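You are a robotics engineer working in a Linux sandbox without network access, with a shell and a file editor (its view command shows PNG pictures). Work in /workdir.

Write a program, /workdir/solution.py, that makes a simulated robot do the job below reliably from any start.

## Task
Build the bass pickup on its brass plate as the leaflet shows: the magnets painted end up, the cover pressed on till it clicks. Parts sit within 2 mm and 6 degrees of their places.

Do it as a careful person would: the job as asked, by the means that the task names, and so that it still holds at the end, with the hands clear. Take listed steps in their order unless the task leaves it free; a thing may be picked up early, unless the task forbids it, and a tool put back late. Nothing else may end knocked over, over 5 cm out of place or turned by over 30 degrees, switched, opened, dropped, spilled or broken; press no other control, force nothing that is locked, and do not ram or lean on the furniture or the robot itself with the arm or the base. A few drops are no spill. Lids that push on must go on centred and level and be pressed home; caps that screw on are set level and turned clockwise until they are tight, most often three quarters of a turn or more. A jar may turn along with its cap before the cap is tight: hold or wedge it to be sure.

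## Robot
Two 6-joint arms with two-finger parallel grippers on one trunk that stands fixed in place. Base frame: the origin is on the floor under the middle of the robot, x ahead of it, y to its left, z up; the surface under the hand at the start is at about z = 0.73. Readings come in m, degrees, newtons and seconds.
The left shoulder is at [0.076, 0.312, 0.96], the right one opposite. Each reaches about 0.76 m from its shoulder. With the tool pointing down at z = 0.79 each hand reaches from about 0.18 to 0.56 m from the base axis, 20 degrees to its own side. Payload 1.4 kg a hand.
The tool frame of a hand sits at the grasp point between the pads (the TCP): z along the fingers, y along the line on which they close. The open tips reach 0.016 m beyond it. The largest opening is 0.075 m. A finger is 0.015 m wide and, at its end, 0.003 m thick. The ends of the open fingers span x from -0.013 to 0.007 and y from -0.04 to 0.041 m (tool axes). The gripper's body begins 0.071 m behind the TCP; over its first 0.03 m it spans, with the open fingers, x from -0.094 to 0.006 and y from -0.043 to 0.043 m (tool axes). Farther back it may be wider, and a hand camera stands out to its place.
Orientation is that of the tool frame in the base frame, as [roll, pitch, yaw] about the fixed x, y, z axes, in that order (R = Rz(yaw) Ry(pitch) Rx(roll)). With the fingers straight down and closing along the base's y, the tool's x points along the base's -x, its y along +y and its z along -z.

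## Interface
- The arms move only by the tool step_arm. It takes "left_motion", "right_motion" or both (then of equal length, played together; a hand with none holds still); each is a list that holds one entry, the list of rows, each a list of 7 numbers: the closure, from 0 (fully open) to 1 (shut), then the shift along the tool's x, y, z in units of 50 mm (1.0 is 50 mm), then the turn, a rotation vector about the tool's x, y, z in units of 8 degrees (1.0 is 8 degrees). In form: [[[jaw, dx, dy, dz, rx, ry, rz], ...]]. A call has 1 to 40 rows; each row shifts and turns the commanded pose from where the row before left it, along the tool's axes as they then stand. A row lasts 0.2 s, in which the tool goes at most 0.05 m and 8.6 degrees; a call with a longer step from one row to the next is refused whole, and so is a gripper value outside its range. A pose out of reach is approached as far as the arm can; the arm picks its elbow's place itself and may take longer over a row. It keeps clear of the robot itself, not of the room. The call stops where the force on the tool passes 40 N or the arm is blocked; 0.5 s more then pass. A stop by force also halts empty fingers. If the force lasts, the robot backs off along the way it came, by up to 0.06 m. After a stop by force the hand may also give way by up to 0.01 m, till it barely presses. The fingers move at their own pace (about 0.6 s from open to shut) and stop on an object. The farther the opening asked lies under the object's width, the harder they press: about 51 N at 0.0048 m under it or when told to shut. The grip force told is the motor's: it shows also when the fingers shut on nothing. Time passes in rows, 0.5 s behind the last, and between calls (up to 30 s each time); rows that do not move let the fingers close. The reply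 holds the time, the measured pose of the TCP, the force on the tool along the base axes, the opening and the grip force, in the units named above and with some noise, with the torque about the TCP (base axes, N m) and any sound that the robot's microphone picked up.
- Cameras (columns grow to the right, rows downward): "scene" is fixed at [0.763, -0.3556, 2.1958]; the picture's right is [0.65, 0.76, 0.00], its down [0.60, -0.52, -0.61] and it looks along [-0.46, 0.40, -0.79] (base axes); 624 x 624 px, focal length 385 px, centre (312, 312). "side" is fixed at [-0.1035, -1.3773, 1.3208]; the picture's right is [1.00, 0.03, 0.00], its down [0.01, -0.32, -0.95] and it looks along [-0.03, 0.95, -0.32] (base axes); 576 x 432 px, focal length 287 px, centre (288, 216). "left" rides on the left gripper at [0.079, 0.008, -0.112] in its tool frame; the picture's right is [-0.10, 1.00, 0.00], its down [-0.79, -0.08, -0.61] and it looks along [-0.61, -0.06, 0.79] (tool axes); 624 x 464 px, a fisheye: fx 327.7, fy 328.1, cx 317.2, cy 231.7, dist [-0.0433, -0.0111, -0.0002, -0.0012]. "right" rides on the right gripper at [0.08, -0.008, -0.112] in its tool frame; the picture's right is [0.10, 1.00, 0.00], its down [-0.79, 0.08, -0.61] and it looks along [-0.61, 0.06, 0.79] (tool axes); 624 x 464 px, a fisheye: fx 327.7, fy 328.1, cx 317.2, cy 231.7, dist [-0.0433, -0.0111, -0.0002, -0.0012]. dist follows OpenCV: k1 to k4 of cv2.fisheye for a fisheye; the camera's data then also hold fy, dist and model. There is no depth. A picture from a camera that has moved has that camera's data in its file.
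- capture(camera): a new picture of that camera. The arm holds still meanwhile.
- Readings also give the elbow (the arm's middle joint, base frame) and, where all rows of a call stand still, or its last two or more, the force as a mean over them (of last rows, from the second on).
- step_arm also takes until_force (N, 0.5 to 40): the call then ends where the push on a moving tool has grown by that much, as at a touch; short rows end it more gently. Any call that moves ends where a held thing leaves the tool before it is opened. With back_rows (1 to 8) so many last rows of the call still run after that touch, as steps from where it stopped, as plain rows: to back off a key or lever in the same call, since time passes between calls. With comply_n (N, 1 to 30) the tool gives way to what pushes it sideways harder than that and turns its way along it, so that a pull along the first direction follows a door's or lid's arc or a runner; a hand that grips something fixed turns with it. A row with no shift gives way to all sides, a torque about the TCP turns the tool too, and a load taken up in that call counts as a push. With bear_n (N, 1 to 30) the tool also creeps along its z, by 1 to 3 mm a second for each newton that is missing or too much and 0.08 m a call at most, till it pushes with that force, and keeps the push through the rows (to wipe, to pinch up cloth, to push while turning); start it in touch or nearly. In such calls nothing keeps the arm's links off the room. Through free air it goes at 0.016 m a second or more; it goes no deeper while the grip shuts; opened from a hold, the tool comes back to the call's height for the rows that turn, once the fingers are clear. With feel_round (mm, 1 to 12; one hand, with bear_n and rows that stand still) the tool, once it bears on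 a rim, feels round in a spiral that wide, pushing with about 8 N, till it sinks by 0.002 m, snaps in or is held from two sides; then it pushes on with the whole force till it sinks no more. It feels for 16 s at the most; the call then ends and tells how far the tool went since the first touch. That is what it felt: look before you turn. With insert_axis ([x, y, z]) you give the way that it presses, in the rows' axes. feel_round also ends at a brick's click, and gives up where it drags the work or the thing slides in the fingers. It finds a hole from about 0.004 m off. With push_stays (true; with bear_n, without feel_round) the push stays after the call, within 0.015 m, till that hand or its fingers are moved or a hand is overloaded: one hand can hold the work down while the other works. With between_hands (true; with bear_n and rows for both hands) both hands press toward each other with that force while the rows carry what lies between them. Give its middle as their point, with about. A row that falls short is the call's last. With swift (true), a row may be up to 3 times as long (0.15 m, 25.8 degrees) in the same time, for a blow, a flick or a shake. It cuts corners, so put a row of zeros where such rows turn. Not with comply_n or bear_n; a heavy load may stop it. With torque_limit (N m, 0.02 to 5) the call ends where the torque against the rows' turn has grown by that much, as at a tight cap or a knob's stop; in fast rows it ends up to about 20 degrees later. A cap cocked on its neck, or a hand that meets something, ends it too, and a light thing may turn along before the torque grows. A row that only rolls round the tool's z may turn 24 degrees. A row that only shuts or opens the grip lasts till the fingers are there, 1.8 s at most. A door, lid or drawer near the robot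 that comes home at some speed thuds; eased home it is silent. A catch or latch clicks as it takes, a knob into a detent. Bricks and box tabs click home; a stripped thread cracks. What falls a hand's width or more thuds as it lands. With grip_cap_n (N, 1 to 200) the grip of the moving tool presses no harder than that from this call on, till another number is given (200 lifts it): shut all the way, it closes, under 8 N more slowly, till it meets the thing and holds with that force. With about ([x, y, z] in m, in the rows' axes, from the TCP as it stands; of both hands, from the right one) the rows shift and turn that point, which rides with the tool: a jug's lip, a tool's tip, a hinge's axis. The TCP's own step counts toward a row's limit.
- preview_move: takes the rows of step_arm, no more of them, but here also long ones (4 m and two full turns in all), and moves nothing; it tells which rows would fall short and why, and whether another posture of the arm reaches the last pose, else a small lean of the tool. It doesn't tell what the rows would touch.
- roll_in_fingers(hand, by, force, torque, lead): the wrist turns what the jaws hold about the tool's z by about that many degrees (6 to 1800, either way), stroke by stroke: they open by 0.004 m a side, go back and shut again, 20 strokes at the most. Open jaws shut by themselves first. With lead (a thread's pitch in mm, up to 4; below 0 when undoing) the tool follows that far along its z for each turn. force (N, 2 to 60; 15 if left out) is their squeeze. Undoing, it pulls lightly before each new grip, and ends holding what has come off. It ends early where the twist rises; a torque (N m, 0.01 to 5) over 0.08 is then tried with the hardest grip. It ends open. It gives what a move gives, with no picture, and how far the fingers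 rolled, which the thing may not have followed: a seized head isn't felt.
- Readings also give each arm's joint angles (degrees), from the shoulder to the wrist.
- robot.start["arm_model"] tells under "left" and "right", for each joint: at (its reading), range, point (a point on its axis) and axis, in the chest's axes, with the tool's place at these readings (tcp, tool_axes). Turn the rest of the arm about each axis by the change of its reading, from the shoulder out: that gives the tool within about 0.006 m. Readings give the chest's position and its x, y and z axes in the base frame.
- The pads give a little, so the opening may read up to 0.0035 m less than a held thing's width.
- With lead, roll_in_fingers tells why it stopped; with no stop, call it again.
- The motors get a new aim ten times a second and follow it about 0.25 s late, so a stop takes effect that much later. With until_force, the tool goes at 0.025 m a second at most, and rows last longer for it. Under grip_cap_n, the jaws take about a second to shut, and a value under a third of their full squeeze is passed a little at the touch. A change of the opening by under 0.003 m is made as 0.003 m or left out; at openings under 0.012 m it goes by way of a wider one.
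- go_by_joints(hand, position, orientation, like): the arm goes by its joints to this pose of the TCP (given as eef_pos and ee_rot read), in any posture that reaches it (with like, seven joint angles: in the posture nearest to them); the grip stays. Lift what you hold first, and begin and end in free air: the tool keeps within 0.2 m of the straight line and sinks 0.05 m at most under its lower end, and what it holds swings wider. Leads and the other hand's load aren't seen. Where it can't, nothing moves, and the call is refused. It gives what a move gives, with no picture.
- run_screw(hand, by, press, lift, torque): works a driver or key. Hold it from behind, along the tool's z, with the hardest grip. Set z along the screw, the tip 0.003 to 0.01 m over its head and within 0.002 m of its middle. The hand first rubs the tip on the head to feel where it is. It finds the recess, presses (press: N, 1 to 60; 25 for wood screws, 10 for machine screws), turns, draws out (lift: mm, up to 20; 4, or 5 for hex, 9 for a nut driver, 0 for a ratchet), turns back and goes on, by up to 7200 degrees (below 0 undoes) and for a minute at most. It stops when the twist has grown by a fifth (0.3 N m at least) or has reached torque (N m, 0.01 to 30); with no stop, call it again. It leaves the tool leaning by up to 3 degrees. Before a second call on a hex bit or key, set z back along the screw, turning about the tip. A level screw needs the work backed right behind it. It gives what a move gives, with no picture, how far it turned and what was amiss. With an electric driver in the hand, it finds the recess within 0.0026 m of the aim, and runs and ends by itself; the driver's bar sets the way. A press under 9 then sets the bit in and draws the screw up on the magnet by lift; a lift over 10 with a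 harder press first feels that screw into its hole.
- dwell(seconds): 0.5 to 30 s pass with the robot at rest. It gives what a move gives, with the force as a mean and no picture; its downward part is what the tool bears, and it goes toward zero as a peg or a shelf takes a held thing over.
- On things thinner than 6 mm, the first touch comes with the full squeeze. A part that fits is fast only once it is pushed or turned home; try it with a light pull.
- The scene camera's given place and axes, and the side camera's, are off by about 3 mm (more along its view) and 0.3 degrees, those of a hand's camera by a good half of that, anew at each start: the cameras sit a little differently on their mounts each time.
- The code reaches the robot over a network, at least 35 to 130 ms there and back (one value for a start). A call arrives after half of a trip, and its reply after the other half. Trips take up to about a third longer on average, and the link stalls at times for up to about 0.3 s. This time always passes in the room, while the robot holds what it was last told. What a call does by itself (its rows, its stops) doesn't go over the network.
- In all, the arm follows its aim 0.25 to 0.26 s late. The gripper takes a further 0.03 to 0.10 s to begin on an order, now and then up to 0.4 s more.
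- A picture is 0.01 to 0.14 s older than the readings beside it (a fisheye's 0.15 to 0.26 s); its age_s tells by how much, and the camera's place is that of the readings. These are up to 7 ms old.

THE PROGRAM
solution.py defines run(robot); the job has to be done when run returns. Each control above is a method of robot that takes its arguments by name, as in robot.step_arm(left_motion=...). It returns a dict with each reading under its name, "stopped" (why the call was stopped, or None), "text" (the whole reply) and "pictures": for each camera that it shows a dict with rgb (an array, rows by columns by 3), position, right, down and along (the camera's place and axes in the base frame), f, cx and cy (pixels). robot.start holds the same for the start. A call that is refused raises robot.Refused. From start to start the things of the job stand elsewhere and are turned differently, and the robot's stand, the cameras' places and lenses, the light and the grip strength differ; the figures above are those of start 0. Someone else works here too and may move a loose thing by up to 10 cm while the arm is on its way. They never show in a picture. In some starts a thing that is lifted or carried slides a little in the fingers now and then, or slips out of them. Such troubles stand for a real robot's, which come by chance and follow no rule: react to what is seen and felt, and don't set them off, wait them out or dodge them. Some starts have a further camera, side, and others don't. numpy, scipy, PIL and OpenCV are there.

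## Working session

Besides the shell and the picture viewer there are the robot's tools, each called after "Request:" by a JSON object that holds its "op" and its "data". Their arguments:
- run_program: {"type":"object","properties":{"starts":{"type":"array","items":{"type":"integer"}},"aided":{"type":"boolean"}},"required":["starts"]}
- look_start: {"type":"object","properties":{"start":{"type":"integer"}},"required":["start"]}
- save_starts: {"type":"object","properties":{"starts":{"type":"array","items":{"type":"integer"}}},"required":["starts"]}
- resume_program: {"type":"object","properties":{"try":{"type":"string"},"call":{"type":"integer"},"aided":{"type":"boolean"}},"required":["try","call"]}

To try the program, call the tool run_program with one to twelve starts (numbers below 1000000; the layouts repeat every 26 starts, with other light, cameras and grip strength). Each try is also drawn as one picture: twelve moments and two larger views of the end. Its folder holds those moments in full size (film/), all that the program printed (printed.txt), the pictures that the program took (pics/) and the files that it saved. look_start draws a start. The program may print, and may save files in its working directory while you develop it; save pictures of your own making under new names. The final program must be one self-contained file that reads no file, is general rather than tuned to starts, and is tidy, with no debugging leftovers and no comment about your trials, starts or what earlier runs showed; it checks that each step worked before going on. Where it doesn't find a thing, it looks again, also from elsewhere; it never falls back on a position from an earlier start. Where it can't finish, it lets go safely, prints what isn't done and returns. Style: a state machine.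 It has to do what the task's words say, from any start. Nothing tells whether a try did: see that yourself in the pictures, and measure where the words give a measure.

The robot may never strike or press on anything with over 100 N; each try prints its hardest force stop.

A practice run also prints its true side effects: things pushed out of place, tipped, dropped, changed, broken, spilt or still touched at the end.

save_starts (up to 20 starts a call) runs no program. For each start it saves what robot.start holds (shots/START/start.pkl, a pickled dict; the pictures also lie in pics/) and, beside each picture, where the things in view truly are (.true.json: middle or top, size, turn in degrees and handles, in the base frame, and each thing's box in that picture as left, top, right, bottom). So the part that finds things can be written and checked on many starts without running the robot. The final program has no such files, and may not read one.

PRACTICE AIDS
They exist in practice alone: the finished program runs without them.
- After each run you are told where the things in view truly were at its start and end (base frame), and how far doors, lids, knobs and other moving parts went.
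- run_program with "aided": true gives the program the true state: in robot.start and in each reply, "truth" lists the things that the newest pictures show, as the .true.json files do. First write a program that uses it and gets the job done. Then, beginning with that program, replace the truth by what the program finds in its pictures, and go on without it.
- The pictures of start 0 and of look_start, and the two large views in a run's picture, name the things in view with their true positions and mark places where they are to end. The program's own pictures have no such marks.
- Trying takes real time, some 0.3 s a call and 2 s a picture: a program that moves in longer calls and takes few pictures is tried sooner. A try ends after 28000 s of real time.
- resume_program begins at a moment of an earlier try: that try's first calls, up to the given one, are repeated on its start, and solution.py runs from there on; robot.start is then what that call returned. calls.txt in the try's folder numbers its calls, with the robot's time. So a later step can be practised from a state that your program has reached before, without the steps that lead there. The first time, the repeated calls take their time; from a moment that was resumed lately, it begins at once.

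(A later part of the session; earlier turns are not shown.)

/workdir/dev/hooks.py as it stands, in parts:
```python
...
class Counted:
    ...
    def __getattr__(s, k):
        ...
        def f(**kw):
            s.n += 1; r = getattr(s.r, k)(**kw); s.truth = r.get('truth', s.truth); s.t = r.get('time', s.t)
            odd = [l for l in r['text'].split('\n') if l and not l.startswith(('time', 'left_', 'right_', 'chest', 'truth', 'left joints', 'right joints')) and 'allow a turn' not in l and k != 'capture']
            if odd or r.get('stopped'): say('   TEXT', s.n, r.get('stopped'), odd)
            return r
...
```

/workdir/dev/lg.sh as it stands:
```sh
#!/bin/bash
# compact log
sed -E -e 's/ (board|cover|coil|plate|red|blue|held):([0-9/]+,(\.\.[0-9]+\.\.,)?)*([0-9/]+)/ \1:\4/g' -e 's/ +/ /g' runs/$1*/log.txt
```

Request:
{"op": "run_program", "data": {"starts": [9,4,11,0], "aided": true}}

```text
start 9: the program ran to its end; ended at 995 s after 893 calls; force stops 1, the hardest at 40 N; side effects: none; picture: runs/015_start9/film.png
truly, at the start (base frame, m): wound coil middle [0.586, -0.285, 0.746], turned -61.0 degrees; wound coil middle [0.51, -0.235, 0.746], turned -95.0 degrees; blue pole magnet middle [0.524, 0.047, 0.748], turned -90.0 degrees; red pole magnet middle [0.524, 0.079, 0.749], turned -90.0 degrees; red pole magnet middle [0.476, 0.015, 0.749], turned -90.0 degrees; blue pole magnet middle [0.476, 0.079, 0.748], turned -90.0 degrees; red pole magnet middle [0.524, -0.017, 0.749], turned -90.0 degrees; red pole magnet middle [0.476, 0.047, 0.749], turned -90.0 degrees; blue pole magnet middle [0.476, -0.017, 0.748], turned -90.0 degrees; black pickup cover middle [0.448, -0.235, 0.747], turned -87.0 degrees; brass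 pickup plate middle [0.5, -0.1, 0.743], turned -90.0 degrees; pickup kit board middle [0.5, -0.1, 0.738], turned -90.0 degrees; yellow band t-shirt middle [0.605, 0.364, 0.765], its own corners (two of the hem, then the upper outer ends) [[0.6, 0.283, 0.732], [0.582, 0.359, 0.731], [0.703, 0.38, 0.731], [0.532, 0.303, 0.733]], the middle of its top edge [0.658, 0.456, 0.732], 17% lying open
truly, at the end (base frame, m): wound coil middle [0.457, -0.097, 0.752], turned 57.0 degrees; wound coil middle [0.476, -0.109, 0.752], turned -123.0 degrees; blue pole magnet middle [0.473, -0.073, 0.754], turned -124.0 degrees; red pole magnet middle [0.462, -0.089, 0.755], turned -126.0 degrees; red pole magnet middle [0.471, -0.117, 0.755], turned -160.0 degrees; blue pole magnet middle [0.492, -0.085, 0.754], turned -141.0 degrees; blue pole magnet middle [0.441, -0.12, 0.754], turned -123.0 degrees; red pole magnet middle [0.452, -0.104, 0.755], turned -123.0 degrees; red pole magnet middle [0.481, -0.101, 0.755], turned -145.0 degrees; blue pole magnet middle [0.461, -0.133, 0.754], turned 16.0 degrees; black pickup cover middle [0.467, -0.103, 0.753], turned -123.0 degrees; brass pickup plate middle [0.467, -0.103, 0.746], turned -124.0 degrees; yellow band t-shirt middle [0.605, 0.364, 0.765], its own corners (two of the hem, then the upper outer ends) [[0.6, 0.283, 0.732], [0.582, 0.359, 0.731], [0.703, 0.38, 0.731], [0.532, 0.303, 0.733]], the middle of its top edge [0.658, 0.456, 0.732], 17% lying open; pickup kit board middle [0.499, -0.101, 0.738], turned -90.0 degrees; orange cloth middle [0.669, -0.514, 0.749], its own corners [[0.575, -0.548, 0.731], [0.646, -0.593, 0.731], [0.696, -0.479, 0.753], [0.619, -0.487, 0.731]], 22% lying open
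Not in place: cover (the cover part isn't between the fingers).

start 4: the program ran to its end; ended at 1058 s after 852 calls; force stops 0; side effects: none; picture: runs/015_start4/film.png
truly, at the start (base frame, m): wound coil middle [0.39, 0.149, 0.743], turned -54.0 degrees; wound coil middle [0.447, -0.171, 0.743], turned 163.0 degrees; blue pole magnet middle [0.524, 0.197, 0.748], turned -90.0 degrees; red pole magnet middle [0.524, 0.229, 0.749], turned -90.0 degrees; red pole magnet middle [0.476, 0.165, 0.749], turned -90.0 degrees; blue pole magnet middle [0.476, 0.229, 0.748], turned -90.0 degrees; blue pole magnet middle [0.524, 0.165, 0.748], turned -90.0 degrees; red pole magnet middle [0.524, 0.133, 0.749], turned -90.0 degrees; red pole magnet middle [0.476, 0.197, 0.749], turned -90.0 degrees; black pickup cover middle [0.448, -0.085, 0.747], turned -87.0 degrees; brass pickup plate middle [0.5, 0.05, 0.743], turned -90.0 degrees; pickup kit board middle [0.5, 0.05, 0.738], turned -90.0 degrees; yellow band t-shirt middle [0.605, 0.514, 0.765], its own corners (two of the hem, then the upper outer ends) [[0.601, 0.433, 0.732], [0.582, 0.509, 0.731], [0.703, 0.53, 0.731], [0.532, 0.453, 0.733]], the middle of its top edge [0.658, 0.606, 0.732], 17% lying open
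truly, at the end (base frame, m): wound coil middle [0.489, 0.05, 0.749], turned 91.0 degrees; wound coil middle [0.512, 0.05, 0.749], turned -90.0 degrees; blue pole magnet middle [0.489, 0.079, 0.751], turned 110.0 degrees; red pole magnet middle [0.489, 0.06, 0.752], turned -109.0 degrees; red pole magnet middle [0.512, 0.041, 0.752], turned -90.0 degrees; blue pole magnet middle [0.511, 0.078, 0.751], turned 91.0 degrees; blue pole magnet middle [0.489, 0.022, 0.751], turned -110.0 degrees; red pole magnet middle [0.49, 0.041, 0.752], turned -110.0 degrees; red pole magnet middle [0.511, 0.06, 0.752], turned -87.0 degrees; blue pole magnet middle [0.512, 0.022, 0.751], turned -90.0 degrees; black pickup cover middle [0.448, -0.085, 0.747], turned -87.0 degrees; pickup kit board middle [0.5, 0.05, 0.738], turned -90.0 degrees; orange pick tin middle [0.45, -0.41, 0.552], turned -95.0 degrees; yellow band t-shirt middle [0.605, 0.514, 0.765], its own corners (two of the hem, then the upper outer ends) [[0.601, 0.433, 0.732], [0.582, 0.509, 0.731], [0.703, 0.53, 0.731], [0.532, 0.453, 0.733]], the middle of its top edge [0.658, 0.606, 0.732], 17% lying open; brass pickup plate middle [0.5, 0.05, 0.743], turned -90.0 degrees; orange cloth middle [0.669, -0.364, 0.749], its own corners [[0.575, -0.398, 0.731], [0.646, -0.443, 0.731], [0.696, -0.329, 0.753], [0.62, -0.337, 0.731]], 22% lying open
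Not in place: red, cover (not found: red).

start 11: the program ran to its end; ended at 1404 s after 1268 calls; force stops 0; side effects: none; picture: runs/015_start11/film.png
truly, at the start (base frame, m): wound coil middle [0.449, 0.131, 0.744], turned -108.0 degrees; wound coil middle [0.588, -0.166, 0.746], turned 70.0 degrees; blue pole magnet middle [0.526, 0.179, 0.748], turned -90.0 degrees; red pole magnet middle [0.526, 0.147, 0.749], turned -90.0 degrees; black pickup cover middle [0.482, -0.197, 0.747], turned 105.0 degrees; brass pickup plate middle [0.55, 0.0, 0.743], turned -90.0 degrees; pickup kit board middle [0.55, 0.0, 0.738], turned -90.0 degrees
truly, at the end (base frame, m): wound coil middle [0.538, 0.001, 0.749], turned -90.0 degrees; wound coil middle [0.561, 0.0, 0.749], turned 90.0 degrees; red pole magnet middle [0.538, 0.01, 0.752], turned -111.0 degrees; red pole magnet middle [0.561, -0.009, 0.752], turned -93.0 degrees; blue pole magnet middle [0.561, 0.029, 0.751], turned -91.0 degrees; red pole magnet middle [0.538, -0.009, 0.752], turned -91.0 degrees; black pickup cover middle [0.482, -0.197, 0.747], turned 105.0 degrees; orange pick tin middle [0.5, -0.46, 0.552], turned -95.0 degrees; yellow band t-shirt middle [0.655, 0.464, 0.765], its own corners (two of the hem, then the upper outer ends) [[0.65, 0.383, 0.732], [0.632, 0.459, 0.731], [0.753, 0.48, 0.731], [0.582, 0.403, 0.733]], the middle of its top edge [0.708, 0.556, 0.732], 17% lying open
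Not in place: red, cover (not found: red).

start 0: the program ran to its end; ended at 1987 s after 1982 calls; force stops 1, the hardest at 40 N; side effects: none; picture: runs/015_start0/film.png
truly, at the start (base frame, m): wound coil middle [0.458, 0.086, 0.746], turned -101.0 degrees; wound coil middle [0.461, -0.276, 0.744], turned -76.0 degrees; blue pole magnet middle [0.574, 0.097, 0.748], turned -90.0 degrees; red pole magnet middle [0.574, 0.129, 0.749], turned -90.0 degrees; red pole magnet middle [0.526, 0.065, 0.749], turned -90.0 degrees; blue pole magnet middle [0.526, 0.129, 0.748], turned -90.0 degrees; blue pole magnet middle [0.574, 0.065, 0.748], turned -90.0 degrees; red pole magnet middle [0.574, 0.033, 0.749], turned -90.0 degrees; red pole magnet middle [0.526, 0.097, 0.749], turned -90.0 degrees; blue pole magnet middle [0.526, 0.033, 0.748], turned -90.0 degrees; black pickup cover middle [0.542, -0.277, 0.744], turned 177.0 degrees; brass pickup plate middle [0.55, -0.05, 0.743], turned -90.0 degrees; pickup kit board middle [0.55, -0.05, 0.738], turned -90.0 degrees; yellow band t-shirt middle [0.655, 0.414, 0.765], its own corners (two of the hem, then the upper outer ends) [[0.65, 0.333, 0.732], [0.632, 0.409, 0.731], [0.753, 0.43, 0.731], [0.582, 0.353, 0.733]], the middle of its top edge [0.708, 0.506, 0.732], 17% lying open
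truly, at the end (base frame, m): wound coil middle [0.538, -0.05, 0.749], turned -90.0 degrees; wound coil middle [0.56, -0.05, 0.749], turned 91.0 degrees; blue pole magnet middle [0.538, -0.021, 0.751], turned -90.0 degrees; red pole magnet middle [0.538, -0.059, 0.752], turned -90.0 degrees; red pole magnet middle [0.56, -0.059, 0.752], turned -83.0 degrees; blue pole magnet middle [0.56, -0.021, 0.751], turned -92.0 degrees; blue pole magnet middle [0.538, -0.078, 0.751], turned -90.0 degrees; red pole magnet middle [0.538, -0.04, 0.752], turned -86.0 degrees; red pole magnet middle [0.56, -0.04, 0.752], turned -89.0 degrees; blue pole magnet middle [0.561, -0.078, 0.751], turned -85.0 degrees; black pickup cover middle [0.549, -0.18, 0.747], turned -90.0 degrees; yellow band t-shirt middle [0.655, 0.414, 0.765], its own corners (two of the hem, then the upper outer ends) [[0.65, 0.333, 0.732], [0.632, 0.409, 0.731], [0.753, 0.43, 0.731], [0.582, 0.353, 0.733]], the middle of its top edge [0.708, 0.506, 0.732], 17% lying open; brass pickup plate middle [0.549, -0.049, 0.743], turned -89.0 degrees; pickup kit board middle [0.549, -0.05, 0.738], turned -90.0 degrees; orange pick tin middle [0.5, -0.51, 0.552], turned -95.0 degrees
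Not in place: cover (the grip on the cover part is amiss).
```

```bash
cd /workdir && dev/lg.sh 015_start9 | grep -E "STATE|TEXT|OFF|BEAR|GONE|LOST" | grep -v "STATE.*\(choose\|carry\|grasp\|release\) $" | cut -c1-190 | head -130
```

```text
STATE 0 t0 get_ready 
STATE 6 t6 find_kit 
STATE 13 t18 approach right coil(9.9 -135.1 14.0 y-4.7 t1.7) pitch -24 open 35 spin 0 lean 0 
STATE 36 t45 lower_into_place 
 OFF coil [1.01 4.82] [0.74 0.67 4.77] t0.1
 OFF coil [0.38 0.73] [0.22 0.17 0.51] t0.3
 OFF coil [0.54 0.31] [0.29 0.3 0.23] t0.4
STATE 65 t70 approach right coil(86.2 -185.1 13.9 y29.5 t0.2) pitch -24 open 35 spin -180 lean 0 
STATE 92 t108 lower_into_place 
 OFF coil [ 7.34 14.51] [ 5.13 5.25 14.1 ] t1.2
 OFF coil [ 5.29 14.38] [ 3.04 4.23 14.08] t0.9
 OFF coil [ 4.05 14.74] [ 2.2 3.37 14.55] t0.3
 OFF coil [1.78 5.84] [-1.42 -0.95 5.58] t0.3
 OFF coil [0.45 3.85] [ 0.15 -0.36 3.58] t0.4
 OFF coil [0.55 0.41] [-0.34 -0.4 0.13] t0.4
STATE 162 t167 approach right red(-24.0 115.0 19.5 y-0.0 t0.0) pitch -16 open 24 spin -20 lean -13 
STATE 179 t190 recover !! 1 the grip on the red part is amiss
STATE 180 t192 approach right red(-23.9 115.0 19.5 y-0.0 t0.0) pitch -24 open 24 spin -40 lean -13 
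STATE 213 t222 insert_magnet 
 OFF red [0.37 3.15] [ 0.21 -0.31 3.15] t0.7
 OFF red [ 0.31 -0. ] [-0.21 -0.23 -0. ] t0.0
STATE 228 t238 approach right red(-24.0 147.0 19.5 y-0.0 t0.0) pitch -24 open 24 spin -20 lean 13 
STATE 252 t268 insert_magnet 
 OFF red [ 3.58 12.77] [ 0.96 -3.45 12.77] t0.4
 OFF red [0.51 7.53] [ 0.12 -0.49 7.53] t1.1
 OFF red [ 0.28 -0. ] [ 0.09 0.26 -0. ] t0.0
STATE 286 t302 approach right red(24.0 83.0 19.5 y-0.0 t0.0) pitch -24 open 24 spin -20 lean -13 
STATE 315 t335 insert_magnet 
 OFF red [0.93 5.76] [ 0.9 -0.25 5.76] t0.9
 OFF red [ 0.36 -0. ] [ 0.35 -0.03 -0. ] t0.0
STATE 331 t351 approach right red(24.0 179.0 19.5 y-0.0 t0.0) pitch -24 open 24 spin -40 lean -13 
 TEXT 336 stopped in row 2 (right hand): the force on the tool passed its limit at 40 N (the readings are from after the stop); the commanded pose is now the measured one ['stops so far: 1, 
STATE 336 t359 recover !! 1 stopped in row 2 (right hand): the force on the tool passed its limit at 40 N (the readings are from after the stop); the commanded pose is now the measured one
 TEXT 337 None ['stops so far: 1, the hardest at 40 N']
STATE 337 t360 approach right red(24.4 179.2 19.5 y-0.0 t0.0) pitch 36 open 24 spin 0 lean -13 
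 TEXT 338 None ['stops so far: 1, the hardest at 40 N']
 TEXT 339 None ['stops so far: 1, the hardest at 40 N']
 TEXT 340 None ['stops so far: 1, the hardest at 40 N']
 TEXT 342 None ['stops so far: 1, the hardest at 40 N']
 TEXT 343 None ['stops so far: 1, the hardest at 40 N']
 TEXT 345 None ['stops so far: 1, the hardest at 40 N']
 TEXT 346 None ['stops so far: 1, the hardest at 40 N']
 TEXT 347 None ['stops so far: 1, the hardest at 40 N']
 TEXT 348 None ['stops so far: 1, the hardest at 40 N']
 TEXT 349 None ['stops so far: 1, the hardest at 40 N']
 TEXT 350 None ['stops so far: 1, the hardest at 40 N']
 TEXT 352 None ['stops so far: 1, the hardest at 40 N']
 TEXT 353 None ['stops so far: 1, the hardest at 40 N']
 TEXT 354 None ['stops so far: 1, the hardest at 40 N']
 TEXT 355 None ['stops so far: 1, the hardest at 40 N']
 TEXT 357 None ['stops so far: 1, the hardest at 40 N']
 TEXT 358 None ['stops so far: 1, the hardest at 40 N']
 TEXT 360 None ['stops so far: 1, the hardest at 40 N']
 TEXT 361 None ['stops so far: 1, the hardest at 40 N']
 TEXT 362 None ['stops so far: 1, the hardest at 40 N']
 TEXT 364 None ['stops so far: 1, the hardest at 40 N']
 TEXT 365 None ['stops so far: 1, the hardest at 40 N']
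STATE 366 t395 insert_magnet 
 TEXT 367 None ['stops so far: 1, the hardest at 40 N']
 TEXT 368 None ['stops so far: 1, the hardest at 40 N']
 TEXT 370 None ['stops so far: 1, the hardest at 40 N']
 TEXT 371 None ['stops so far: 1, the hardest at 40 N']
 TEXT 372 None ['stops so far: 1, the hardest at 40 N']
 TEXT 373 None ['stops so far: 1, the hardest at 40 N']
 TEXT 375 None ['stops so far: 1, the hardest at 40 N']
 TEXT 376 None ['stops so far: 1, the hardest at 40 N']
 OFF red [ 7.75 14.44] [ 7.74 -0.28 14.44] t1.5
 TEXT 378 None ['stops so far: 1, the hardest at 40 N']
 TEXT 379 None ['stops so far: 1, the hardest at 40 N']
 TEXT 380 None ['stops so far: 1, the hardest at 40 N']
 TEXT 381 None ['stops so far: 1, the hardest at 40 N']
 TEXT 383 None ['stops so far: 1, the hardest at 40 N']
 TEXT 384 None ['stops so far: 1, the hardest at 40 N']
 TEXT 385 None ['stops so far: 1, the hardest at 40 N']
 TEXT 386 None ['stops so far: 1, the hardest at 40 N']
 TEXT 387 None ['stops so far: 1, the hardest at 40 N']
 TEXT 389 None ['stops so far: 1, the hardest at 40 N']
 TEXT 390 None ['stops so far: 1, the hardest at 40 N']
 TEXT 391 None ['stops so far: 1, the hardest at 40 N']
 TEXT 392 None ['stops so far: 1, the hardest at 40 N']
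 TEXT 393 None ['stops so far: 1, the hardest at 40 N']
 TEXT 395 None ['stops so far: 1, the hardest at 40 N']
 TEXT 396 None ['stops so far: 1, the hardest at 40 N']
 OFF red [0.81 4.86] [-0.64 -0.5 4.86] t0.3
 TEXT 398 None ['stops so far: 1, the hardest at 40 N']
 TEXT 399 None ['stops so far: 1, the hardest at 40 N']
 TEXT 400 None ['stops so far: 1, the hardest at 40 N']
 OFF red [0.15 0. ] [ 0.12 -0.09 0. ] t0.0
STATE 401 t433 approach right blue(-24.0 83.0 17.5 y-0.0 t0.0) pitch -24 open 24 spin 140 lean -13 
 TEXT 402 None ['stops so far: 1, the hardest at 40 N']
 TEXT 403 None ['stops so far: 1, the hardest at 40 N']
 TEXT 404 None ['stops so far: 1, the hardest at 40 N']
 TEXT 406 None ['stops so far: 1, the hardest at 40 N']
 TEXT 407 None ['stops so far: 1, the hardest at 40 N']
 TEXT 409 None ['stops so far: 1, the hardest at 40 N']
 TEXT 410 None ['stops so far: 1, the hardest at 40 N']
 TEXT 411 None ['stops so far: 1, the hardest at 40 N']
 TEXT 412 None ['stops so far: 1, the hardest at 40 N']
 TEXT 414 None ['stops so far: 1, the hardest at 40 N']
 TEXT 415 None ['stops so far: 1, the hardest at 40 N']
 TEXT 417 None ['stops so far: 1, the hardest at 40 N']
 TEXT 418 None ['stops so far: 1, the hardest at 40 N']
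 TEXT 419 None ['stops so far: 1, the hardest at 40 N']
 TEXT 421 None ['stops so far: 1, the hardest at 40 N']
 TEXT 422 None ['stops so far: 1, the hardest at 40 N']
 TEXT 423 None ['stops so far: 1, the hardest at 40 N']
STATE 424 t465 insert_magnet 
 TEXT 425 None ['stops so far: 1, the hardest at 40 N']
 TEXT 426 None ['stops so far: 1, the hardest at 40 N']
 TEXT 428 None ['stops so far: 1, the hardest at 40 N']
 TEXT 429 None ['stops so far: 1, the hardest at 40 N']
 TEXT 430 None ['stops so far: 1, the hardest at 40 N']
 TEXT 432 None ['stops so far: 1, the hardest at 40 N']
 TEXT 433 None ['stops so far: 1, the hardest at 40 N']
 OFF blue [ 4.35 14.33] [ 0.53 4.31 14.33] t1.2
 TEXT 435 None ['stops so far: 1, the hardest at 40 N']
 TEXT 436 None ['stops so far: 1, the hardest at 40 N']
 TEXT 437 None ['stops so far: 1, the hardest at 40 N']
 TEXT 438 None ['stops so far: 1, the hardest at 40 N']
 TEXT 440 None ['stops so far: 1, the hardest at 40 N']
 TEXT 441 None ['stops so far: 1, the hardest at 40 N']
 TEXT 442 None ['stops so far: 1, the hardest at 40 N']
 TEXT 443 None ['stops so far: 1, the hardest at 40 N']
 TEXT 445 None ['stops so far: 1, the hardest at 40 N']
 TEXT 446 None ['stops so far: 1, the hardest at 40 N']
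 TEXT 447 None ['stops so far: 1, the hardest at 40 N']
 TEXT 448 None ['stops so far: 1, the hardest at 40 N']
 TEXT 449 None ['stops so far: 1, the hardest at 40 N']
 TEXT 451 None ['stops so far: 1, the hardest at 40 N']
 TEXT 452 None ['stops so far: 1, the hardest at 40 N']
```

```bash
cd /workdir && cat > dev/lg.sh <<'EOF'
#!/bin/bash
# compact log; optional call range
grep -v "None \['stops so far[^']*'\]$" /workdir/runs/$1*/log.txt | sed -E -e "s/'stops so far[^']*',? ?//" -e 's/ (board|cover|coil|plate|red|blue|held):([0-9/]+,(\.\.[0-9]+\.\.,)?)*([0-9/]+)/ \1:\4/g' -e 's/ +/ /g' -e 's/\[ /[/g' | awk -v a=${2:-0} -v b=${3:-99999} '{ if ($1=="STATE"||$1=="look"||$1=="TEXT") n=$2; if (n>=a && n<=b) print }'
EOF
sed -i "s/'left joints', 'right joints'))/'left joints', 'right joints', 'stops so far'))/" dev/hooks.py
dev/lg.sh 015_start9 432 | grep -E "STATE|TEXT|OFF|BEAR|GONE|LOST" | grep -v "STATE.*\(choose\|carry\|grasp\|release\) $" | cut -c1-190 | head -70
```

```text
 OFF blue [4.35 14.33] [0.53 4.31 14.33] t1.2
 OFF blue [1.75 15.1 ] [1.46 0.98 15.1 ] t0.5
 OFF blue [0.14 6.56] [-0.12 -0.06 6.56] t1.2
 OFF blue [0.23 -0. ] [0.18 -0.15 -0. ] t0.0
STATE 483 t523 approach right blue(-24.0 179.0 17.5 y-0.0 t0.0) pitch -16 open 24 spin -20 lean 13 
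STATE 510 t557 insert_magnet 
 OFF blue [1.92 12.73] [0.16 1.91 12.73] t1.1
 OFF blue [3.24 12.65] [2.94 1.36 12.65] t0.9
 OFF blue [0.5 7. ] [0.3 0.4 7. ] t0.5
 OFF blue [0.13 0. ] [0.04 -0.13 0. ] t0.0
STATE 535 t585 approach right blue(24.0 115.0 17.5 y-0.0 t0.0) pitch -24 open 24 spin 0 lean 13 
STATE 566 t620 insert_magnet 
 OFF blue [0.07 5.07] [-0.06 -0.04 5.07] t0.8
 OFF blue [0.24 -0. ] [-0.1 0.22 -0. ] t0.0
STATE 583 t638 approach right blue(24.0 147.0 17.5 y-0.0 t0.0) pitch -24 open 24 spin 0 lean 13 
STATE 615 t669 insert_magnet 
 OFF blue [0.81 6.2 ] [0.48 -0.66 6.2 ] t0.9
 OFF blue [0.35 -0. ] [0.28 -0.21 -0. ] t0.0
STATE 631 t685 inspect 
 OFF blue [0. 0.] [0. 0. 0.] t0.0
 OFF red [0. 0.] [0. 0. 0.] t0.0
 OFF red [0. 0.] [0. 0. 0.] t0.0
 OFF blue [0. 0.] [0. 0. 0.] t0.0
 OFF red [0. 0.] [0. 0. 0.] t0.0
 OFF blue [0. 0.] [0. 0. 0.] t0.0
 OFF blue [0. 0.] [0. 0. 0.] t0.0
 OFF red [0. 0.] [0. 0. 0.] t0.0
STATE 635 t692 approach right cover(-51.7 -133.9 17.9 y3.3 t1.1) pitch -24 open 63 spin 0 lean 0 
STATE 661 t722 lower_into_place 
 OFF cover [0.81 2.02] [0.72 0.13 1.82] t0.2
 OFF cover [0. 0.] [0. 0. 0.] t0.0
STATE 687 t744 press 
 BEAR 12 F [0.3 0.2 11.8] moved [-1.83 -0.43 -0.3 0.64 0.76 -0.18] click False
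 TEXT 701 None ['heard: snap', ]
 BEAR 20 F [1.6 0.4 19.3] moved [-2.83 0.77 -4.1 0.44 0.76 0.02] click False
 BEAR 27 F [1.1 0.2 24. ] moved [-5.63 0.17 -7.8 0.25 1.37 0.06] click False
 BEAR 34 F [2.3 0.8 28.9] moved [-8.23 -0.73 -14.2 0.05 1.97 0.09] click False
 OFF cover [0. 0.] [0. 0. 0.] t0.0
STATE 714 t784 recover !! 1 the cover part isn't home
STATE 714 t784 press 
 BEAR 12 F [0.1 0.2 10.5] moved [-1.87 1.37 -1.84 0.79 0.69 -0.05] click False
 BEAR 20 F [0.9 0.3 18.4] moved [-3.37 2.47 -4.44 0.89 0.69 0.05] click False
 BEAR 27 F [0.4 0.5 23.7] moved [-4.97 0.87 -8.04 0.7 1.19 -0.02] click False
 BEAR 34 F [2.2 1.7 28. ] moved [-7.27 0.47 -14.94 0.31 2.1 0.03] click False
 OFF cover [0. 0.] [0. 0. 0.] t0.0
STATE 741 t820 recover !! 2 the cover part isn't home
STATE 741 t820 press 
 BEAR 12 F [1.8 -0.4 13.1] moved [-1.71 0.49 0.51 1.04 0.38 -0.1 ] click False
 BEAR 20 F [2.3 1. 19.2] moved [-2.61 1.39 -1.89 0.85 0.58 -0.09] click False
 BEAR 27 F [2. -0.1 25.9] moved [-4.61 0.99 -5.89 0.56 1.28 -0.05] click False
 TEXT 761 stopped in row 6 (right hand): the arm was blocked (hand on something outside); the commanded pose is now the measured one ['stopped in row 6 (right hand): the arm was blocked (han
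STATE 761 t846 recover !! 3 stopped in row 6 (right hand): the arm was blocked (hand on something outside); the commanded pose is now the measured one
STATE 762 t847 approach right cover(-0.1 -0.3 18.6 y0.5 t0.0) pitch -8 open 63 spin 0 lean 0 
STATE 793 t874 lower_into_place 
 OFF cover [0.87 2.98] [-0.5 -0.68 2.86] t0.2
 OFF cover [0. 0.] [0. 0. 0.] t0.0
STATE 808 t888 press 
 BEAR 12 F [3.1 1.8 13.4] moved [7.42 -0.54 21.87 0.25 -1.71 -0.33] click False
 BEAR 20 F [0.2 0.1 19.3] moved [7.12 -1.14 18.77 -0.05 -1.7 -0.13] click False
 BEAR 27 F [0. 2.2 25.6] moved [4.62 -1.54 15.27 -0.15 -1.4 -0.11] click False
 TEXT 826 stopped in row 6 (right hand): the arm was blocked (hand on something outside); the commanded pose is now the measured one ['stopped in row 6 (right hand): the arm was blocked (han
STATE 826 t913 recover !! 4 stopped in row 6 (right hand): the arm was blocked (hand on something outside); the commanded pose is now the measured one
STATE 827 t914 approach right cover(-0.1 -0.3 18.6 y0.5 t0.0) pitch -24 open 63 spin 0 lean 0 
STATE 841 t932 recover !! 5 the cover part isn't between the fingers
STATE 842 t933 approach right cover(-0.1 -0.3 18.6 y0.5 t0.0) pitch 0 open 63 spin 0 lean 0 
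STATE 853 t948 recover !! 6 the cover part isn't between the fingers
STATE 854 t949 approach right cover(-0.1 -0.3 18.6 y0.5 t0.0) pitch 10 open 63 spin 0 lean 0 
STATE 867 t960 recover !! 7 the cover part isn't between the fingers
STATE 868 t962 approach right cover(-0.1 -0.3 18.6 y0.5 t0.0) pitch -16 open 63 spin 0 lean 0 
STATE 879 t978 recover !! 8 the cover part isn't between the fingers
```

```bash
cd /workdir && dev/lg.sh 015_start9 92 180 | cut -c1-200
```

```text
 look 92 r ok corr [-0.12 1.04 0.09 -0.07 -0.13 0.22] op 20.6 board:260/261 coil:68/68 load coil(-10.3 1.5 47.2 y-179.9 t0.5) [-1.54 0.09 15.85] 
STATE 92 t108 lower_into_place 
 look 95 r ok corr [0.24 -0.24 0.05 0.04 0.04 -0.03] op 20.6 board:268/269 coil:75/75 plate:30/34 load coil(-11.7 0.2 36.1 y179.7 t0.4) [-1.58 0.08 15.96] 
 settle 4 [0.23 0.82 0.31 0.01 -0.23 0.22] aim-read [0. 2.6 1.2] F [-4.2 -0.2 0.3]
 look 101 r ok corr [-0.1 -0.07 -0.13 -0.02 0.01 0.05] op 20.6 board:266/266 coil:77/78 plate:25/38 load coil(-12.3 -0.5 33.1 y179.6 t0.3) [-1.58 0.08 16.01] 
 settle 4 [0.76 1.22 2.25 0.07 -0.01 0.13] aim-read [0.4 2.9 3.7] F [-2.2 0.2 -1.7]
 look 107 r ok corr [-0.71 0.4 -0.34 -0.06 0.09 0.08] op 20.6 board:266/266 coil:89/89 load coil(-13.4 -0.4 30.5 y179.8 t0.2) [-1.58 0.08 15.99] 
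 settle 2 [0.11 -0.11 0.36 -0.08 -0.05 -0.01] aim-read [1.2 1.6 4.4] F [-1.3 0.3 -0.6]
 look 112 r ok corr [0.4 -0.38 0.64 -0.02 0.04 -0.11] op 20.6 board:269/269 coil:69/69 plate:33/37 load coil(-9.0 0.6 31.2 y179.8 t0.6) [-1.57 0.09 15.97] 
 settle 3 [-3.09 -1.85 -4.71 -0.84 0.5 -0.02] aim-read [-6.2 -1.1 -10.9] F [-1.4 -0.2 2.2]
 look 117 r ok corr [0.3 -0.02 1. 0.06 -0.08 0. ] op 20.6 board:270/270 coil:64/64 load coil(-7.5 2.5 30.8 y179.8 t0.6) [-1.54 0.07 15.93] 
 settle 0 [-3.37 -2.11 -6.35 0.11 0.6 -0.04] aim-read [-6.4 -0.8 -10.9] F [-1. -0.5 3.3]
 look 119 r ok corr [-0.02 0.01 -0. -0.01 -0.02 -0. ] op 20.6 board:270/270 coil:65/65 load coil(-7.5 2.5 30.8 y179.8 t0.7) [-1.54 0.08 15.95] 
 settle 0 [-3.35 -2.15 -6.83 0.23 0.65 -0.04] aim-read [-6.4 -0.8 -10.9] F [-0.1 -0.6 3.5]
 look 122 r ok corr [0.41 0.42 1.17 0.22 0. 0.05] op 20.6 board:264/269 coil:52/52 plate:34/34 load coil(-5.8 5.6 30.7 y179.9 t1.2) [-1.62 0.08 16.12] 
 OFF coil [7.34 14.51] [5.13 5.25 14.1 ] t1.2
 look 126 r ok corr [-0.99 1.93 -0.86 -0.15 -0.07 0.18] op 20.6 board:269/269 coil:61/61 plate:30/36 load coil(-8.1 4.7 30.6 y-179.7 t1.3) [-1.65 0.07 16.16] 
 settle 0 [-2.68 -4.27 -5.57 0.13 1.26 -0.42] aim-read [-9.5 -6. -15.3] F [0.3 -0.5 4.1]
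 look 128 r ok corr [-0.02 -0. -0. 0.02 -0.01 -0. ] op 20.6 board:269/269 coil:61/61 plate:30/35 load coil(-8.1 4.7 30.6 y-179.7 t1.3) [-1.64 0.08 16.17] 
 settle 0 [-2.71 -4.32 -6.08 0.2 1.31 -0.38] aim-read [-9.5 -6. -15.4] F [0.3 -0.1 3.4]
 look 130 r ok corr [-0.02 -0.04 -0.01 0.04 -0. 0. ] op 20.6 board:268/269 coil:61/61 plate:28/35 load coil(-8.1 4.6 30.6 y-179.7 t1.4) [-1.64 0.07 16.17] 
 settle 0 [-2.68 -4.29 -6.58 0.22 1.36 -0.39] aim-read [-9.4 -6. -15.4] F [0.2 1. 3.4]
 look 133 r ok corr [0.23 0.26 1.49 0.34 0.07 0.01] op 20.6 board:272/272 coil:61/61 plate:29/32 load coil(-7.9 4.6 30.7 y-179.7 t0.9) [-1.71 0.08 16.3 ] 
 OFF coil [5.29 14.38] [3.04 4.23 14.08] t0.9
 look 137 r ok corr [-0.09 0.46 -0.93 -0.05 0.01 -0.03] op 20.6 board:273/274 coil:62/62 load coil(-8.8 3.7 30.7 y-179.8 t1.0) [-1.68 0.08 16.27] 
 settle 0 [-1.9 -3.29 -5.73 0.04 1.01 -0.09] aim-read [-9.7 -9.1 -19.4] F [-1.1 0.1 4.7]
 look 139 r ok corr [-0. 0. -0.01 0. -0.01 -0. ] op 20.6 board:272/274 coil:62/62 load coil(-8.8 3.7 30.7 y-179.8 t1.1) [-1.68 0.08 16.29] 
 settle 0 [-1.88 -3.33 -6.21 0.15 1.11 -0.08] aim-read [-9.7 -9.1 -19.4] F [-1.6 -1.5 4.1]
 look 141 r ok corr [0.01 0.01 0.01 -0. -0. 0. ] op 20.6 board:272/274 coil:62/62 load coil(-8.8 3.7 30.8 y-179.8 t1.2) [-1.66 0.06 16.24] 
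 settle 0 [-1.86 -3.33 -6.77 0.13 1.17 -0.09] aim-read [-9.7 -9.1 -19.4] F [-1.2 0.6 3.7]
 look 144 r ok corr [0.09 0.01 1.58 0.15 -0.05 -0.07] op 20.8 board:272/273 coil:62/62 load coil(-8.7 3.8 31.1 y-179.9 t0.3) [-1.59 0.05 16.19] 
 OFF coil [4.05 14.74] [2.2 3.37 14.55] t0.3
 look 148 r ok corr [-0.19 -0.03 -1.8 -0.21 0.1 0.01] op 20.8 board:267/267 coil:87/87 plate:33/39 load coil(-12.4 -0.5 22.2 y-179.8 t0.4) [-1.55 0.04 16.1 ] 
 settle 0 [1.47 0.81 2.72 0.41 -0.15 -0.15] aim-read [-8.8 -8.5 -15.6] F [0.7 -0.1 4.5]
 look 150 r ok corr [-0.01 -0.05 -0.02 0.01 -0. 0. ] op 20.8 board:267/267 coil:87/87 plate:33/41 load coil(-12.4 -0.6 22.2 y-179.8 t0.2) [-1.58 0.04 16.14] 
 settle 0 [1.45 0.9 2.31 0.18 -0.11 -0.14] aim-read [-8.8 -8.5 -15.6] F [1.1 0.7 3.6]
 look 152 r ok corr [-0. -0.03 -0. -0. -0. -0. ] op 20.8 board:266/266 coil:87/87 plate:33/41 load coil(-12.4 -0.6 22.2 y-179.8 t0.2) [-1.57 0.05 16.13] 
 settle 0 [1.45 0.9 1.8 0.19 -0.06 -0.14] aim-read [-8.8 -8.4 -15.6] F [1.9 1.6 3.5]
 look 155 r ok corr [0.22 -0.38 0.39 0.11 -0.07 -0.06] op 20.8 board:267/267 coil:87/87 plate:33/42 load coil(-12.3 -0.6 22.2 y-179.8 t0.3) [-1.58 0.04 16.15] 
 OFF coil [1.78 5.84] [-1.42 -0.95 5.58] t0.3
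 look 158 r ok corr [-0.18 -0.44 -0.02 0.02 -0.02 0. ] op 20.6 board:260/264 coil:86/87 plate:46/49 load coil(-10.8 -0.3 20.2 y179.9 t0.4) [-1.61 0.04 16.16] 
 OFF coil [0.45 3.85] [0.15 -0.36 3.58] t0.4
STATE 158 t163 release 
 look 162 r ok corr [-0.88 0.38 -1.72 -0.2 0.05 0.05] op 26.7 board:251/251 coil:139/139 plate:56/65 
 OFF coil [0.55 0.41] [-0.34 -0.4 0.13] t0.4
STATE 162 t167 choose 
 parts plate(0.2 -0.3 2.6 y-0.0 t0.0) cover(-51.9 -135.2 16.2 y3.0 t0.2) coil(11.1 -0.7 16.6 y0.0 t0.0)* coil(-11.4 -0.7 16.6 y0.0 t0.0)* leaflet 168.6 magnets 8
STATE 162 t167 approach right red(-24.0 115.0 19.5 y-0.0 t0.0) pitch -16 open 24 spin -20 lean -13 
 look 167 r ok corr [2.59 -3.04 -0.16 -0.15 0.2 -0.12] op 23.5 board:332/335 coil:128/128 plate:51/52 
 look 170 r ok corr [1.07 -0.55 -0.12 -0.07 0.02 -0.08] op 23.5 board:311/315 coil:129/129 plate:45/46 
STATE 170 t182 grasp 
 settle 1 [-0.85 -0.78 -1.62 -0.03 0.19 -0.12] aim-read [-1.5 -1.5 -2.3] F [0.4 -0.7 0.5]
 settle 1 [0.1 0.69 0.45 0.26 -0.06 -0.01] aim-read [-1.6 -0.3 -2.5] F [-0.3 -0.9 0.2]
 look 175 r ok corr [-0.01 0.07 -0.05 0.05 -0.03 0.03] op 23.5 board:288/294 coil:129/129 plate:38/38 
 look 178 r ok corr [0.16 -0.16 -0.21 -0.04 0.11 0.03] op 8.2 board:287/290 coil:129/129 plate:37/37 
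STATE 179 t190 recover !! 1 the grip on the red part is amiss
STATE 180 t192 choose 
 parts plate(0.3 -0.3 2.6 y0.0 t0.0) cover(-51.9 -135.2 16.2 y3.0 t0.2) coil(11.0 -0.8 16.6 y-0.1 t0.0)* coil(-11.4 -0.8 16.6 y-0.1 t0.0)* leaflet 168.6 magnets 8
STATE 180 t192 approach right red(-23.9 115.0 19.5 y-0.0 t0.0) pitch -24 open 24 spin -40 lean -13 
```

```bash
cd /workdir && for s in 4 11; do echo == $s; dev/lg.sh 015_start$s | grep -E "STATE|TEXT|OFF|BEAR|GONE|LOST" | grep -v "STATE.*\(choose\|carry\|grasp\|release\|insert_magnet\|lower_into_place\) $" | sed -E 's/ y-?0.0 t0.0//; s/ open [0-9]+//' | cut -c1-150 | head -75; done
```

```text
== 4
STATE 0 t0 get_ready 
STATE 6 t7 find_kit 
STATE 13 t19 approach right coil(-52.9 -223.4 9.4 y73.3 t21.2) pitch 28 spin -180 lean 0 
 OFF coil [2.4 5.61] [1.86 1.11 5.47] t0.4
 OFF coil [1.97 6.12] [1.56 1.15 5.68] t0.9
 OFF coil [1.78 5.55] [1.4 0.91 5.4 ] t0.3
 OFF coil [3.03 5.69] [2.81 0.05 5.56] t0.3
 OFF coil [3.19 6.2 ] [2.82 0.15 5.79] t0.8
 OFF coil [0.25 0.7 ] [-0.08 -0.04 0.46] t0.3
 OFF coil [0.8 0.38] [-0.69 -0.2 0.22] t0.5
STATE 91 t98 approach left coil(-110.5 101.4 8.6 y36.3 t7.6) pitch -24 spin -180 lean 0 
STATE 109 t117 recover !! 1 the grip on the coil part is amiss
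STATE 110 t118 approach left coil(-112.2 98.2 11.6 y35.7 t9.6) pitch -16 spin -180 lean 0 
 OFF coil [4.69 14.6 ] [3.63 -2.92 14.23] t0.7
 OFF coil [3.9 14.65] [3.14 -2.29 14.23] t0.8
 OFF coil [3.88 14.47] [3.22 -2.01 14.14] t0.7
 OFF coil [2.47 14.53] [2.19 -0.81 14.17] t0.6
 OFF coil [2.55 14.49] [2.19 -0.92 14.12] t0.5
 OFF coil [2.43 14.39] [2.05 -0.96 14. ] t0.8
STATE 221 t213 recover !! 2 the coil doesn't go into place
STATE 230 t220 set_down 
STATE 246 t233 approach left coil(-62.5 -0.2 13.9 y0.1 t0.2) pitch 10 spin 0 lean 0 
 OFF coil [0.6 2.15] [0.48 0.09 2.01] t0.2
 OFF coil [0.49 -0.17] [0.47 -0.05 -0.3 ] t0.2
STATE 287 t274 approach left red(-24.0 115.0 19.5) pitch -24 spin 0 lean 13 
 OFF red [0.36 6.23] [0.18 0.31 6.23] t0.3
 OFF red [0.05 -0. ] [0.05 -0.02 -0. ] t0.0
STATE 330 t318 approach left red(-24.0 147.0 19.5) pitch -24 spin 0 lean -13 
 OFF red [0.36 3.57] [-0.34 0.12 3.57] t1.1
 OFF red [0.25 -0. ] [-0.12 -0.23 -0. ] t0.0
STATE 361 t351 approach left red(24.0 83.0 19.5) pitch -24 spin -20 lean 13 
 OFF red [0.39 5.88] [0.06 -0.38 5.88] t1.3
 OFF red [0.28 -0. ] [0.28 -0.05 -0. ] t0.0
STATE 401 t394 approach left red(24.0 179.0 19.5) pitch -24 spin -20 lean 13 
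 OFF red [0.16 4.46] [0.15 0.03 4.46] t1.1
 OFF red [0.3 0. ] [0.3 0.02 0. ] t0.0
STATE 447 t443 approach left blue(-24.0 83.0 17.5) pitch -24 spin 0 lean 13 
 OFF blue [1.9 6.46] [0.48 1.83 6.46] t0.9
 OFF blue [1.02 -0. ] [0.36 0.95 -0. ] t0.0
STATE 482 t478 approach left blue(-24.0 179.0 17.5) pitch -24 spin -180 lean -13 
 OFF blue [5.05 12.75] [1.82 -4.71 12.75] t1.1
 OFF blue [2.87 12.43] [1.82 -2.22 12.43] t0.6
 OFF blue [0.98 6.4 ] [-0.47 -0.86 6.4 ] t0.9
 OFF blue [0.86 0. ] [0.2 0.83 0. ] t0.0
STATE 541 t549 approach left blue(24.0 115.0 17.5) pitch -24 spin -20 lean -13 
 OFF blue [0.35 6.56] [0.35 0.04 6.56] t0.6
 OFF blue [0.54 -0. ] [0.51 -0.2 -0. ] t0.0
STATE 579 t591 approach left blue(24.0 147.0 17.5) pitch -24 spin -160 lean 13 
 OFF blue [0.15 6.34] [-0.12 0.09 6.34] t1.0
 OFF blue [0.48 -0. ] [-0.13 -0.46 -0. ] t0.0
STATE 620 t635 inspect 
 OFF blue [0. 0.] [0. 0. 0.] t0.0
 OFF red [0. 0.] [0. 0. 0.] t0.0
 OFF red [0. 0.] [0. 0. 0.] t0.0
 OFF blue [0. 0.] [0. 0. 0.] t0.0
STATE 624 t642 recover !! 1 the red part doesn't show at its place
STATE 624 t642 survey 
STATE 699 t776 recover !! 4 not found: red
STATE 699 t776 survey 
STATE 775 t914 recover !! 7 not found: red
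STATE 775 t914 survey 
STATE 851 t1053 finish !! 10 not found: red
STATE 852 t1058 report 
== 11
STATE 0 t0 get_ready 
STATE 6 t7 find_kit 
STATE 13 t19 approach right coil(37.5 -166.2 14.0 y-20.4 t1.7) pitch 42 spin 0 lean 0 
 OFF coil [1.35 2.3 ] [-0. 1.31 2.26] t0.1
 OFF coil [1.01 0.35] [-0.05 1.01 0.05] t0.4
 OFF coil [1.02 0.43] [0.19 -1. 0.33] t0.1
STATE 81 t82 approach left coil(-103.2 131.3 11.5 y-18.1 t7.4) pitch -24 spin 0 lean 0 
 OFF coil [3.33 12.68] [1.04 -3.03 12.2 ] t0.8
 OFF coil [3.87 12.55] [1.06 -3.45 12.33] t0.3
 OFF coil [3.57 12.39] [-0.01 -3.48 12.18] t0.4
 OFF coil [2.7 12.27] [-0.27 -2.63 12.21] t0.2
 OFF coil [2.34 12.4 ] [-0.11 -2.17 12.26] t0.2
 OFF coil [2.21 12.35] [-0.12 -2.19 12.14] t0.3
 OFF coil [1.19 12.4 ] [-0.09 -0.92 12.35] t0.1
 OFF coil [1.41 12.73] [0.25 -1.28 12.37] t0.5
 OFF coil [1.57 12.52] [0.45 -1.29 12.27] t0.3
STATE 179 t176 recover !! 1 the coil doesn't go into place
 OFF coil [4.46 12.7 ] [1.39 -4.18 12.49] t0.5
 OFF coil [3.64 12.74] [0.93 -3.13 12.51] t0.6
 OFF coil [2.43 12.67] [0.47 -2.29 12.59] t0.2
 OFF coil [1.79 12.73] [0.44 -1.71 12.66] t0.3
 OFF coil [2.22 12.96] [0.88 1.5 12.79] t0.3
 OFF coil [2.18 13.16] [1.96 0.57 12.95] t0.5
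 OFF coil [3.46 13.23] [2.97 -1.43 12.98] t0.8
 OFF coil [3.49 12.99] [2.95 -1.7 12.71] t1.3
STATE 265 t250 recover !! 2 the coil doesn't go into place
STATE 274 t257 set_down 
STATE 287 t268 approach right coil(-60.7 -0.4 13.9 y-0.4 t0.5) pitch 36 spin 0 lean 0 
STATE 318 t302 recover !! 3 the grip on the coil part is amiss
STATE 319 t303 approach left coil(-61.0 -0.3 13.7 y-0.5 t0.5) pitch 36 spin 0 lean 0 
STATE 339 t328 recover !! 4 the grip on the coil part is amiss
STATE 340 t329 approach left coil(-61.1 0.2 13.9 y-0.3 t0.3) pitch 28 spin 0 lean 0 
STATE 378 t360 recover !! 5 the grip on the coil part is amiss
STATE 379 t361 approach right coil(-59.5 -0.4 13.9 y-1.1 t0.3) pitch 42 spin 0 lean 0 
 OFF coil [6.92 14.21] [5.36 4.32 13.9 ] t1.5
 OFF coil [5.73 14.03] [3.49 4.45 13.77] t1.1
 OFF coil [3.65 14.07] [1.97 2.86 13.99] t0.3
 OFF coil [3.5 14.29] [2.72 2.21 14.07] t0.7
STATE 482 t452 recover !! 6 the coil doesn't go into place
STATE 492 t460 set_down 
STATE 504 t471 approach right coil(0.3 -130.2 14.4 y0.1 t0.2) pitch -24 spin 0 lean 0 
 OFF coil [0.68 2.08] [0.61 -0.22 1.99] t0.1
 OFF coil [0.41 0.37] [0.3 -0.08 0.19] t0.8
STATE 571 t531 approach left red(-24.0 115.0 19.5) pitch 28 spin 0 lean -13 
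 OFF red [5.84 14.07] [2.11 -5.45 14.07] t1.3
 OFF red [4.57 13.81] [2.65 -3.73 13.81] t1.2
 OFF red [4.75 13.65] [1.14 -4.61 13.65] t1.4
 OFF red [1.32 3.62] [1.13 -0.68 3.62] t0.4
 OFF red [0.07 0. ] [-0.02 0.07 0. ] t0.0
STATE 656 t624 approach left red(-24.0 147.0 19.5) pitch 28 spin 0 lean -13 
 OFF red [7.07 13.88] [3.55 -6.12 13.88] t1.3
 OFF red [4.3 13.82] [2.13 -3.74 13.82] t1.1
 OFF red [0.54 1.75] [0.45 -0.29 1.75] t0.4
 OFF red [0.43 0. ] [0.28 -0.32 0. ] t0.0
STATE 729 t698 approach left red(24.0 83.0 19.5) pitch 28 spin 0 lean -13 
 OFF red [5.72 14.04] [1.32 -5.57 14.04] t1.1
 OFF red [4.32 14. ] [2.43 -3.58 14. ] t1.2
 OFF red [0.17 4.86] [0.1 0.13 4.86] t0.3
 OFF red [0.16 0. ] [-0.16 0.04 0. ] t0.0
STATE 800 t769 approach left red(24.0 179.0 19.5) pitch -24 spin -20 lean 13 
 OFF red [4.33 14.12] [3.39 2.7 14.12] t1.1
 OFF red [2.68 15.11] [2.68 0.08 15.11] t0.9
 OFF red [0.49 5.9 ] [0.34 0.35 5.9 ] t0.6
 OFF red [0.24 -0. ] [0.24 -0.02 -0. ] t0.0
STATE 878 t849 approach left blue(-24.0 83.0 17.5) pitch 36 spin 0 lean -13 
 OFF blue [5.32 14.33] [0.88 -5.25 14.33] t1.5
 OFF blue [0.26 6.78] [0.24 0.1 6.78] t0.2
 OFF blue [0.38 0. ] [-0.38 -0.03 0. ] t0.0
STATE 931 t906 approach left blue(-24.0 179.0 17.5) pitch 28 spin 0 lean -13 
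 OFF blue [4.07 13.52] [1.14 -3.91 13.52] t0.7
 OFF blue [0.75 8.67] [0.67 -0.33 8.67] t0.7
 OFF blue [0. 0.] [0. 0. 0.] t0.0
STATE 994 t968 approach left blue(24.0 115.0 17.5) pitch 28 spin 0 lean -13 
 OFF blue [5.18 14.21] [-0.13 -5.18 14.21] t0.9
 OFF blue [0.3 6.25] [-0.24 0.18 6.25] t0.2
```

```bash
cd /workdir && cat dev/j1.py dev/j2.py dev/j3.py | head -80; sed -n 1,12p runs/015_start9/calls.txt | cut -c1-300
```

```text
import sys,pickle,glob; sys.path.insert(0,'/workdir/dev')
from lib import *
np.set_printoptions(precision=2,suppress=True,linewidth=200)
def moves(d):
    f=open(d+'/moves.pkl','rb'); out=[]
    while True:
        try: out.append(pickle.load(f))
        except EOFError: return out
def ik(K,pose,q):
    q=q.copy()
    for _ in range(6):
        p,J=K.forward(q); q+=np.linalg.solve(J,difference(pose,p))
    return q
def table(d):
    s=int(d.split('start')[1]); st=pickle.load(open(f'/workdir/shots/{s%26}/start.pkl','rb'))
    K={x:Kinematics(st,x) for x in ('left','right')}; out=[]
    for m in moves(d):
        if m[0]!='move': continue
        _,side,n,t,aim,rd,q,F,op=m[:9]
        qr=ik(K[side],rd,q); out.append(dict(side=side,n=n,t=t,qc=ik(K[side],aim,qr),q=qr,q0=q,F=F,T=m[9] if len(m)>9 else None,op=op,aim=aim,rd=rd,K=K[side]))
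    return out
if __name__=='__main__':
    T=table(glob.glob('/workdir/runs/'+sys.argv[1])[0]); p=None
    for r in T:
        if p and int(sys.argv[2])<=r['n']<=int(sys.argv[3]):
            print(r['n'],'dc',r['qc']-p['qc'],'dq',r['q']-p['q'],'e',r['qc']-r['q'],'F',r['F'],'q-q0',np.abs(r['q']-r['q0']).max().round(2))
        p=r
from j1 import *
runs={'012_start9':48,'012_start0':99,'012_start1':99,'012_start4':58,'012_start11':156,'012_start6':97,'011_start1':999,'011_start13':999,'011_start6':999}
R=[]
for d,nmax in runs.items():
    T=[r for r in table('/workdir/runs/'+d) if r['n']<=nmax]; prev={}
    for r in T:
        p=prev.get(r['side']); prev[r['side']]=r
        if p: R.append(dict(r,d=d,dc=r['qc']-p['qc'],dq=r['q']-p['q'],e=r['qc']-r['q'],e0=p['qc']-p['q'],dt=r['t']-p['t'],dx=(r['rd']-p['rd'])[:3,3],pdc=p.get('dc',np.zeros(6)))); r['dc']=R[-1]['dc']
pickle.dump([{k:v for k,v in r.items() if k!='K'} for r in R],open('/tmp/R.pkl','wb'))
still=[r for r in R if np.abs(r['dc']).max()<0.01]
print(len(R),len(still))
for name,S in (('after move',[r for r in still if np.abs(r['pdc']).max()>0.01]),('after still',[r for r in still if np.abs(r['pdc']).max()<=0.01])):
    print(name,len(S),'dq rms',np.sqrt(np.mean([r['dq']**2 for r in S],0)),'dx pct',np.percentile([norm(r['dx']) for r in S],[10,50,90,99]))
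for r in [r for r in R if r['d']=='012_start1'][12:60]:
    print(r['n'],'%.1f'%r['dt'],'dc',r['dc'],'dq',r['dq'],'e',r['e'],'dx',r['dx'].round(1))
import pickle,numpy as np
from numpy.linalg import norm
np.set_printoptions(precision=2,suppress=True,linewidth=200)
R=pickle.load(open('/tmp/R.pkl','rb'))
for lo,hi in ((0,30),(30,40),(40,50),(50,60),(60,80),(80,140)):
    S=[r for r in R if lo<=r['q'][2]<hi and r['rd'][2,3]<830]
    st=[r for r in S if np.abs(r['dc']).max()<0.01]
    if not st: continue
    big=[r for r in S if np.abs(r['dc']).max()>1.5]
    print(lo,hi,len(S),'still',len(st),np.percentile([norm(r['dx']) for r in st],[50,75,90]),'e sd',np.std([r['e'] for r in S],0),'e mean',np.mean([r['e'] for r in S],0))
# e after a clear move, by direction
for j in range(6):
    for sg in (1,-1):
        S=[r for r in R if r['dc'][j]*sg>1.0 and r['rd'][2,3]<830]
        print(j,sg,len(S),np.percentile([r['e'][j] for r in S],[10,25,50,75,90]))
for d in sorted({r['d'] for r in R}):
    for side in ('left','right'):
        S=[r for r in R if r['d']==d and r['side']==side and r['rd'][2,3]<830]
        if len(S)>10: print(d,side,len(S),'lo',np.percentile([r['e'] for r in S],5,axis=0),'hi',np.percentile([r['e'] for r in S],95,axis=0))
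1 2.0 s step_arm
2 4.0 s step_arm
3 5.1 s dwell
4 5.2 s capture
5 6.3 s dwell
6 6.4 s capture
7 9.2 s step_arm
8 10.3 s dwell
9 10.4 s capture
10 14.5 s step_arm
11 17.4 s step_arm
12 18.5 s dwell
```

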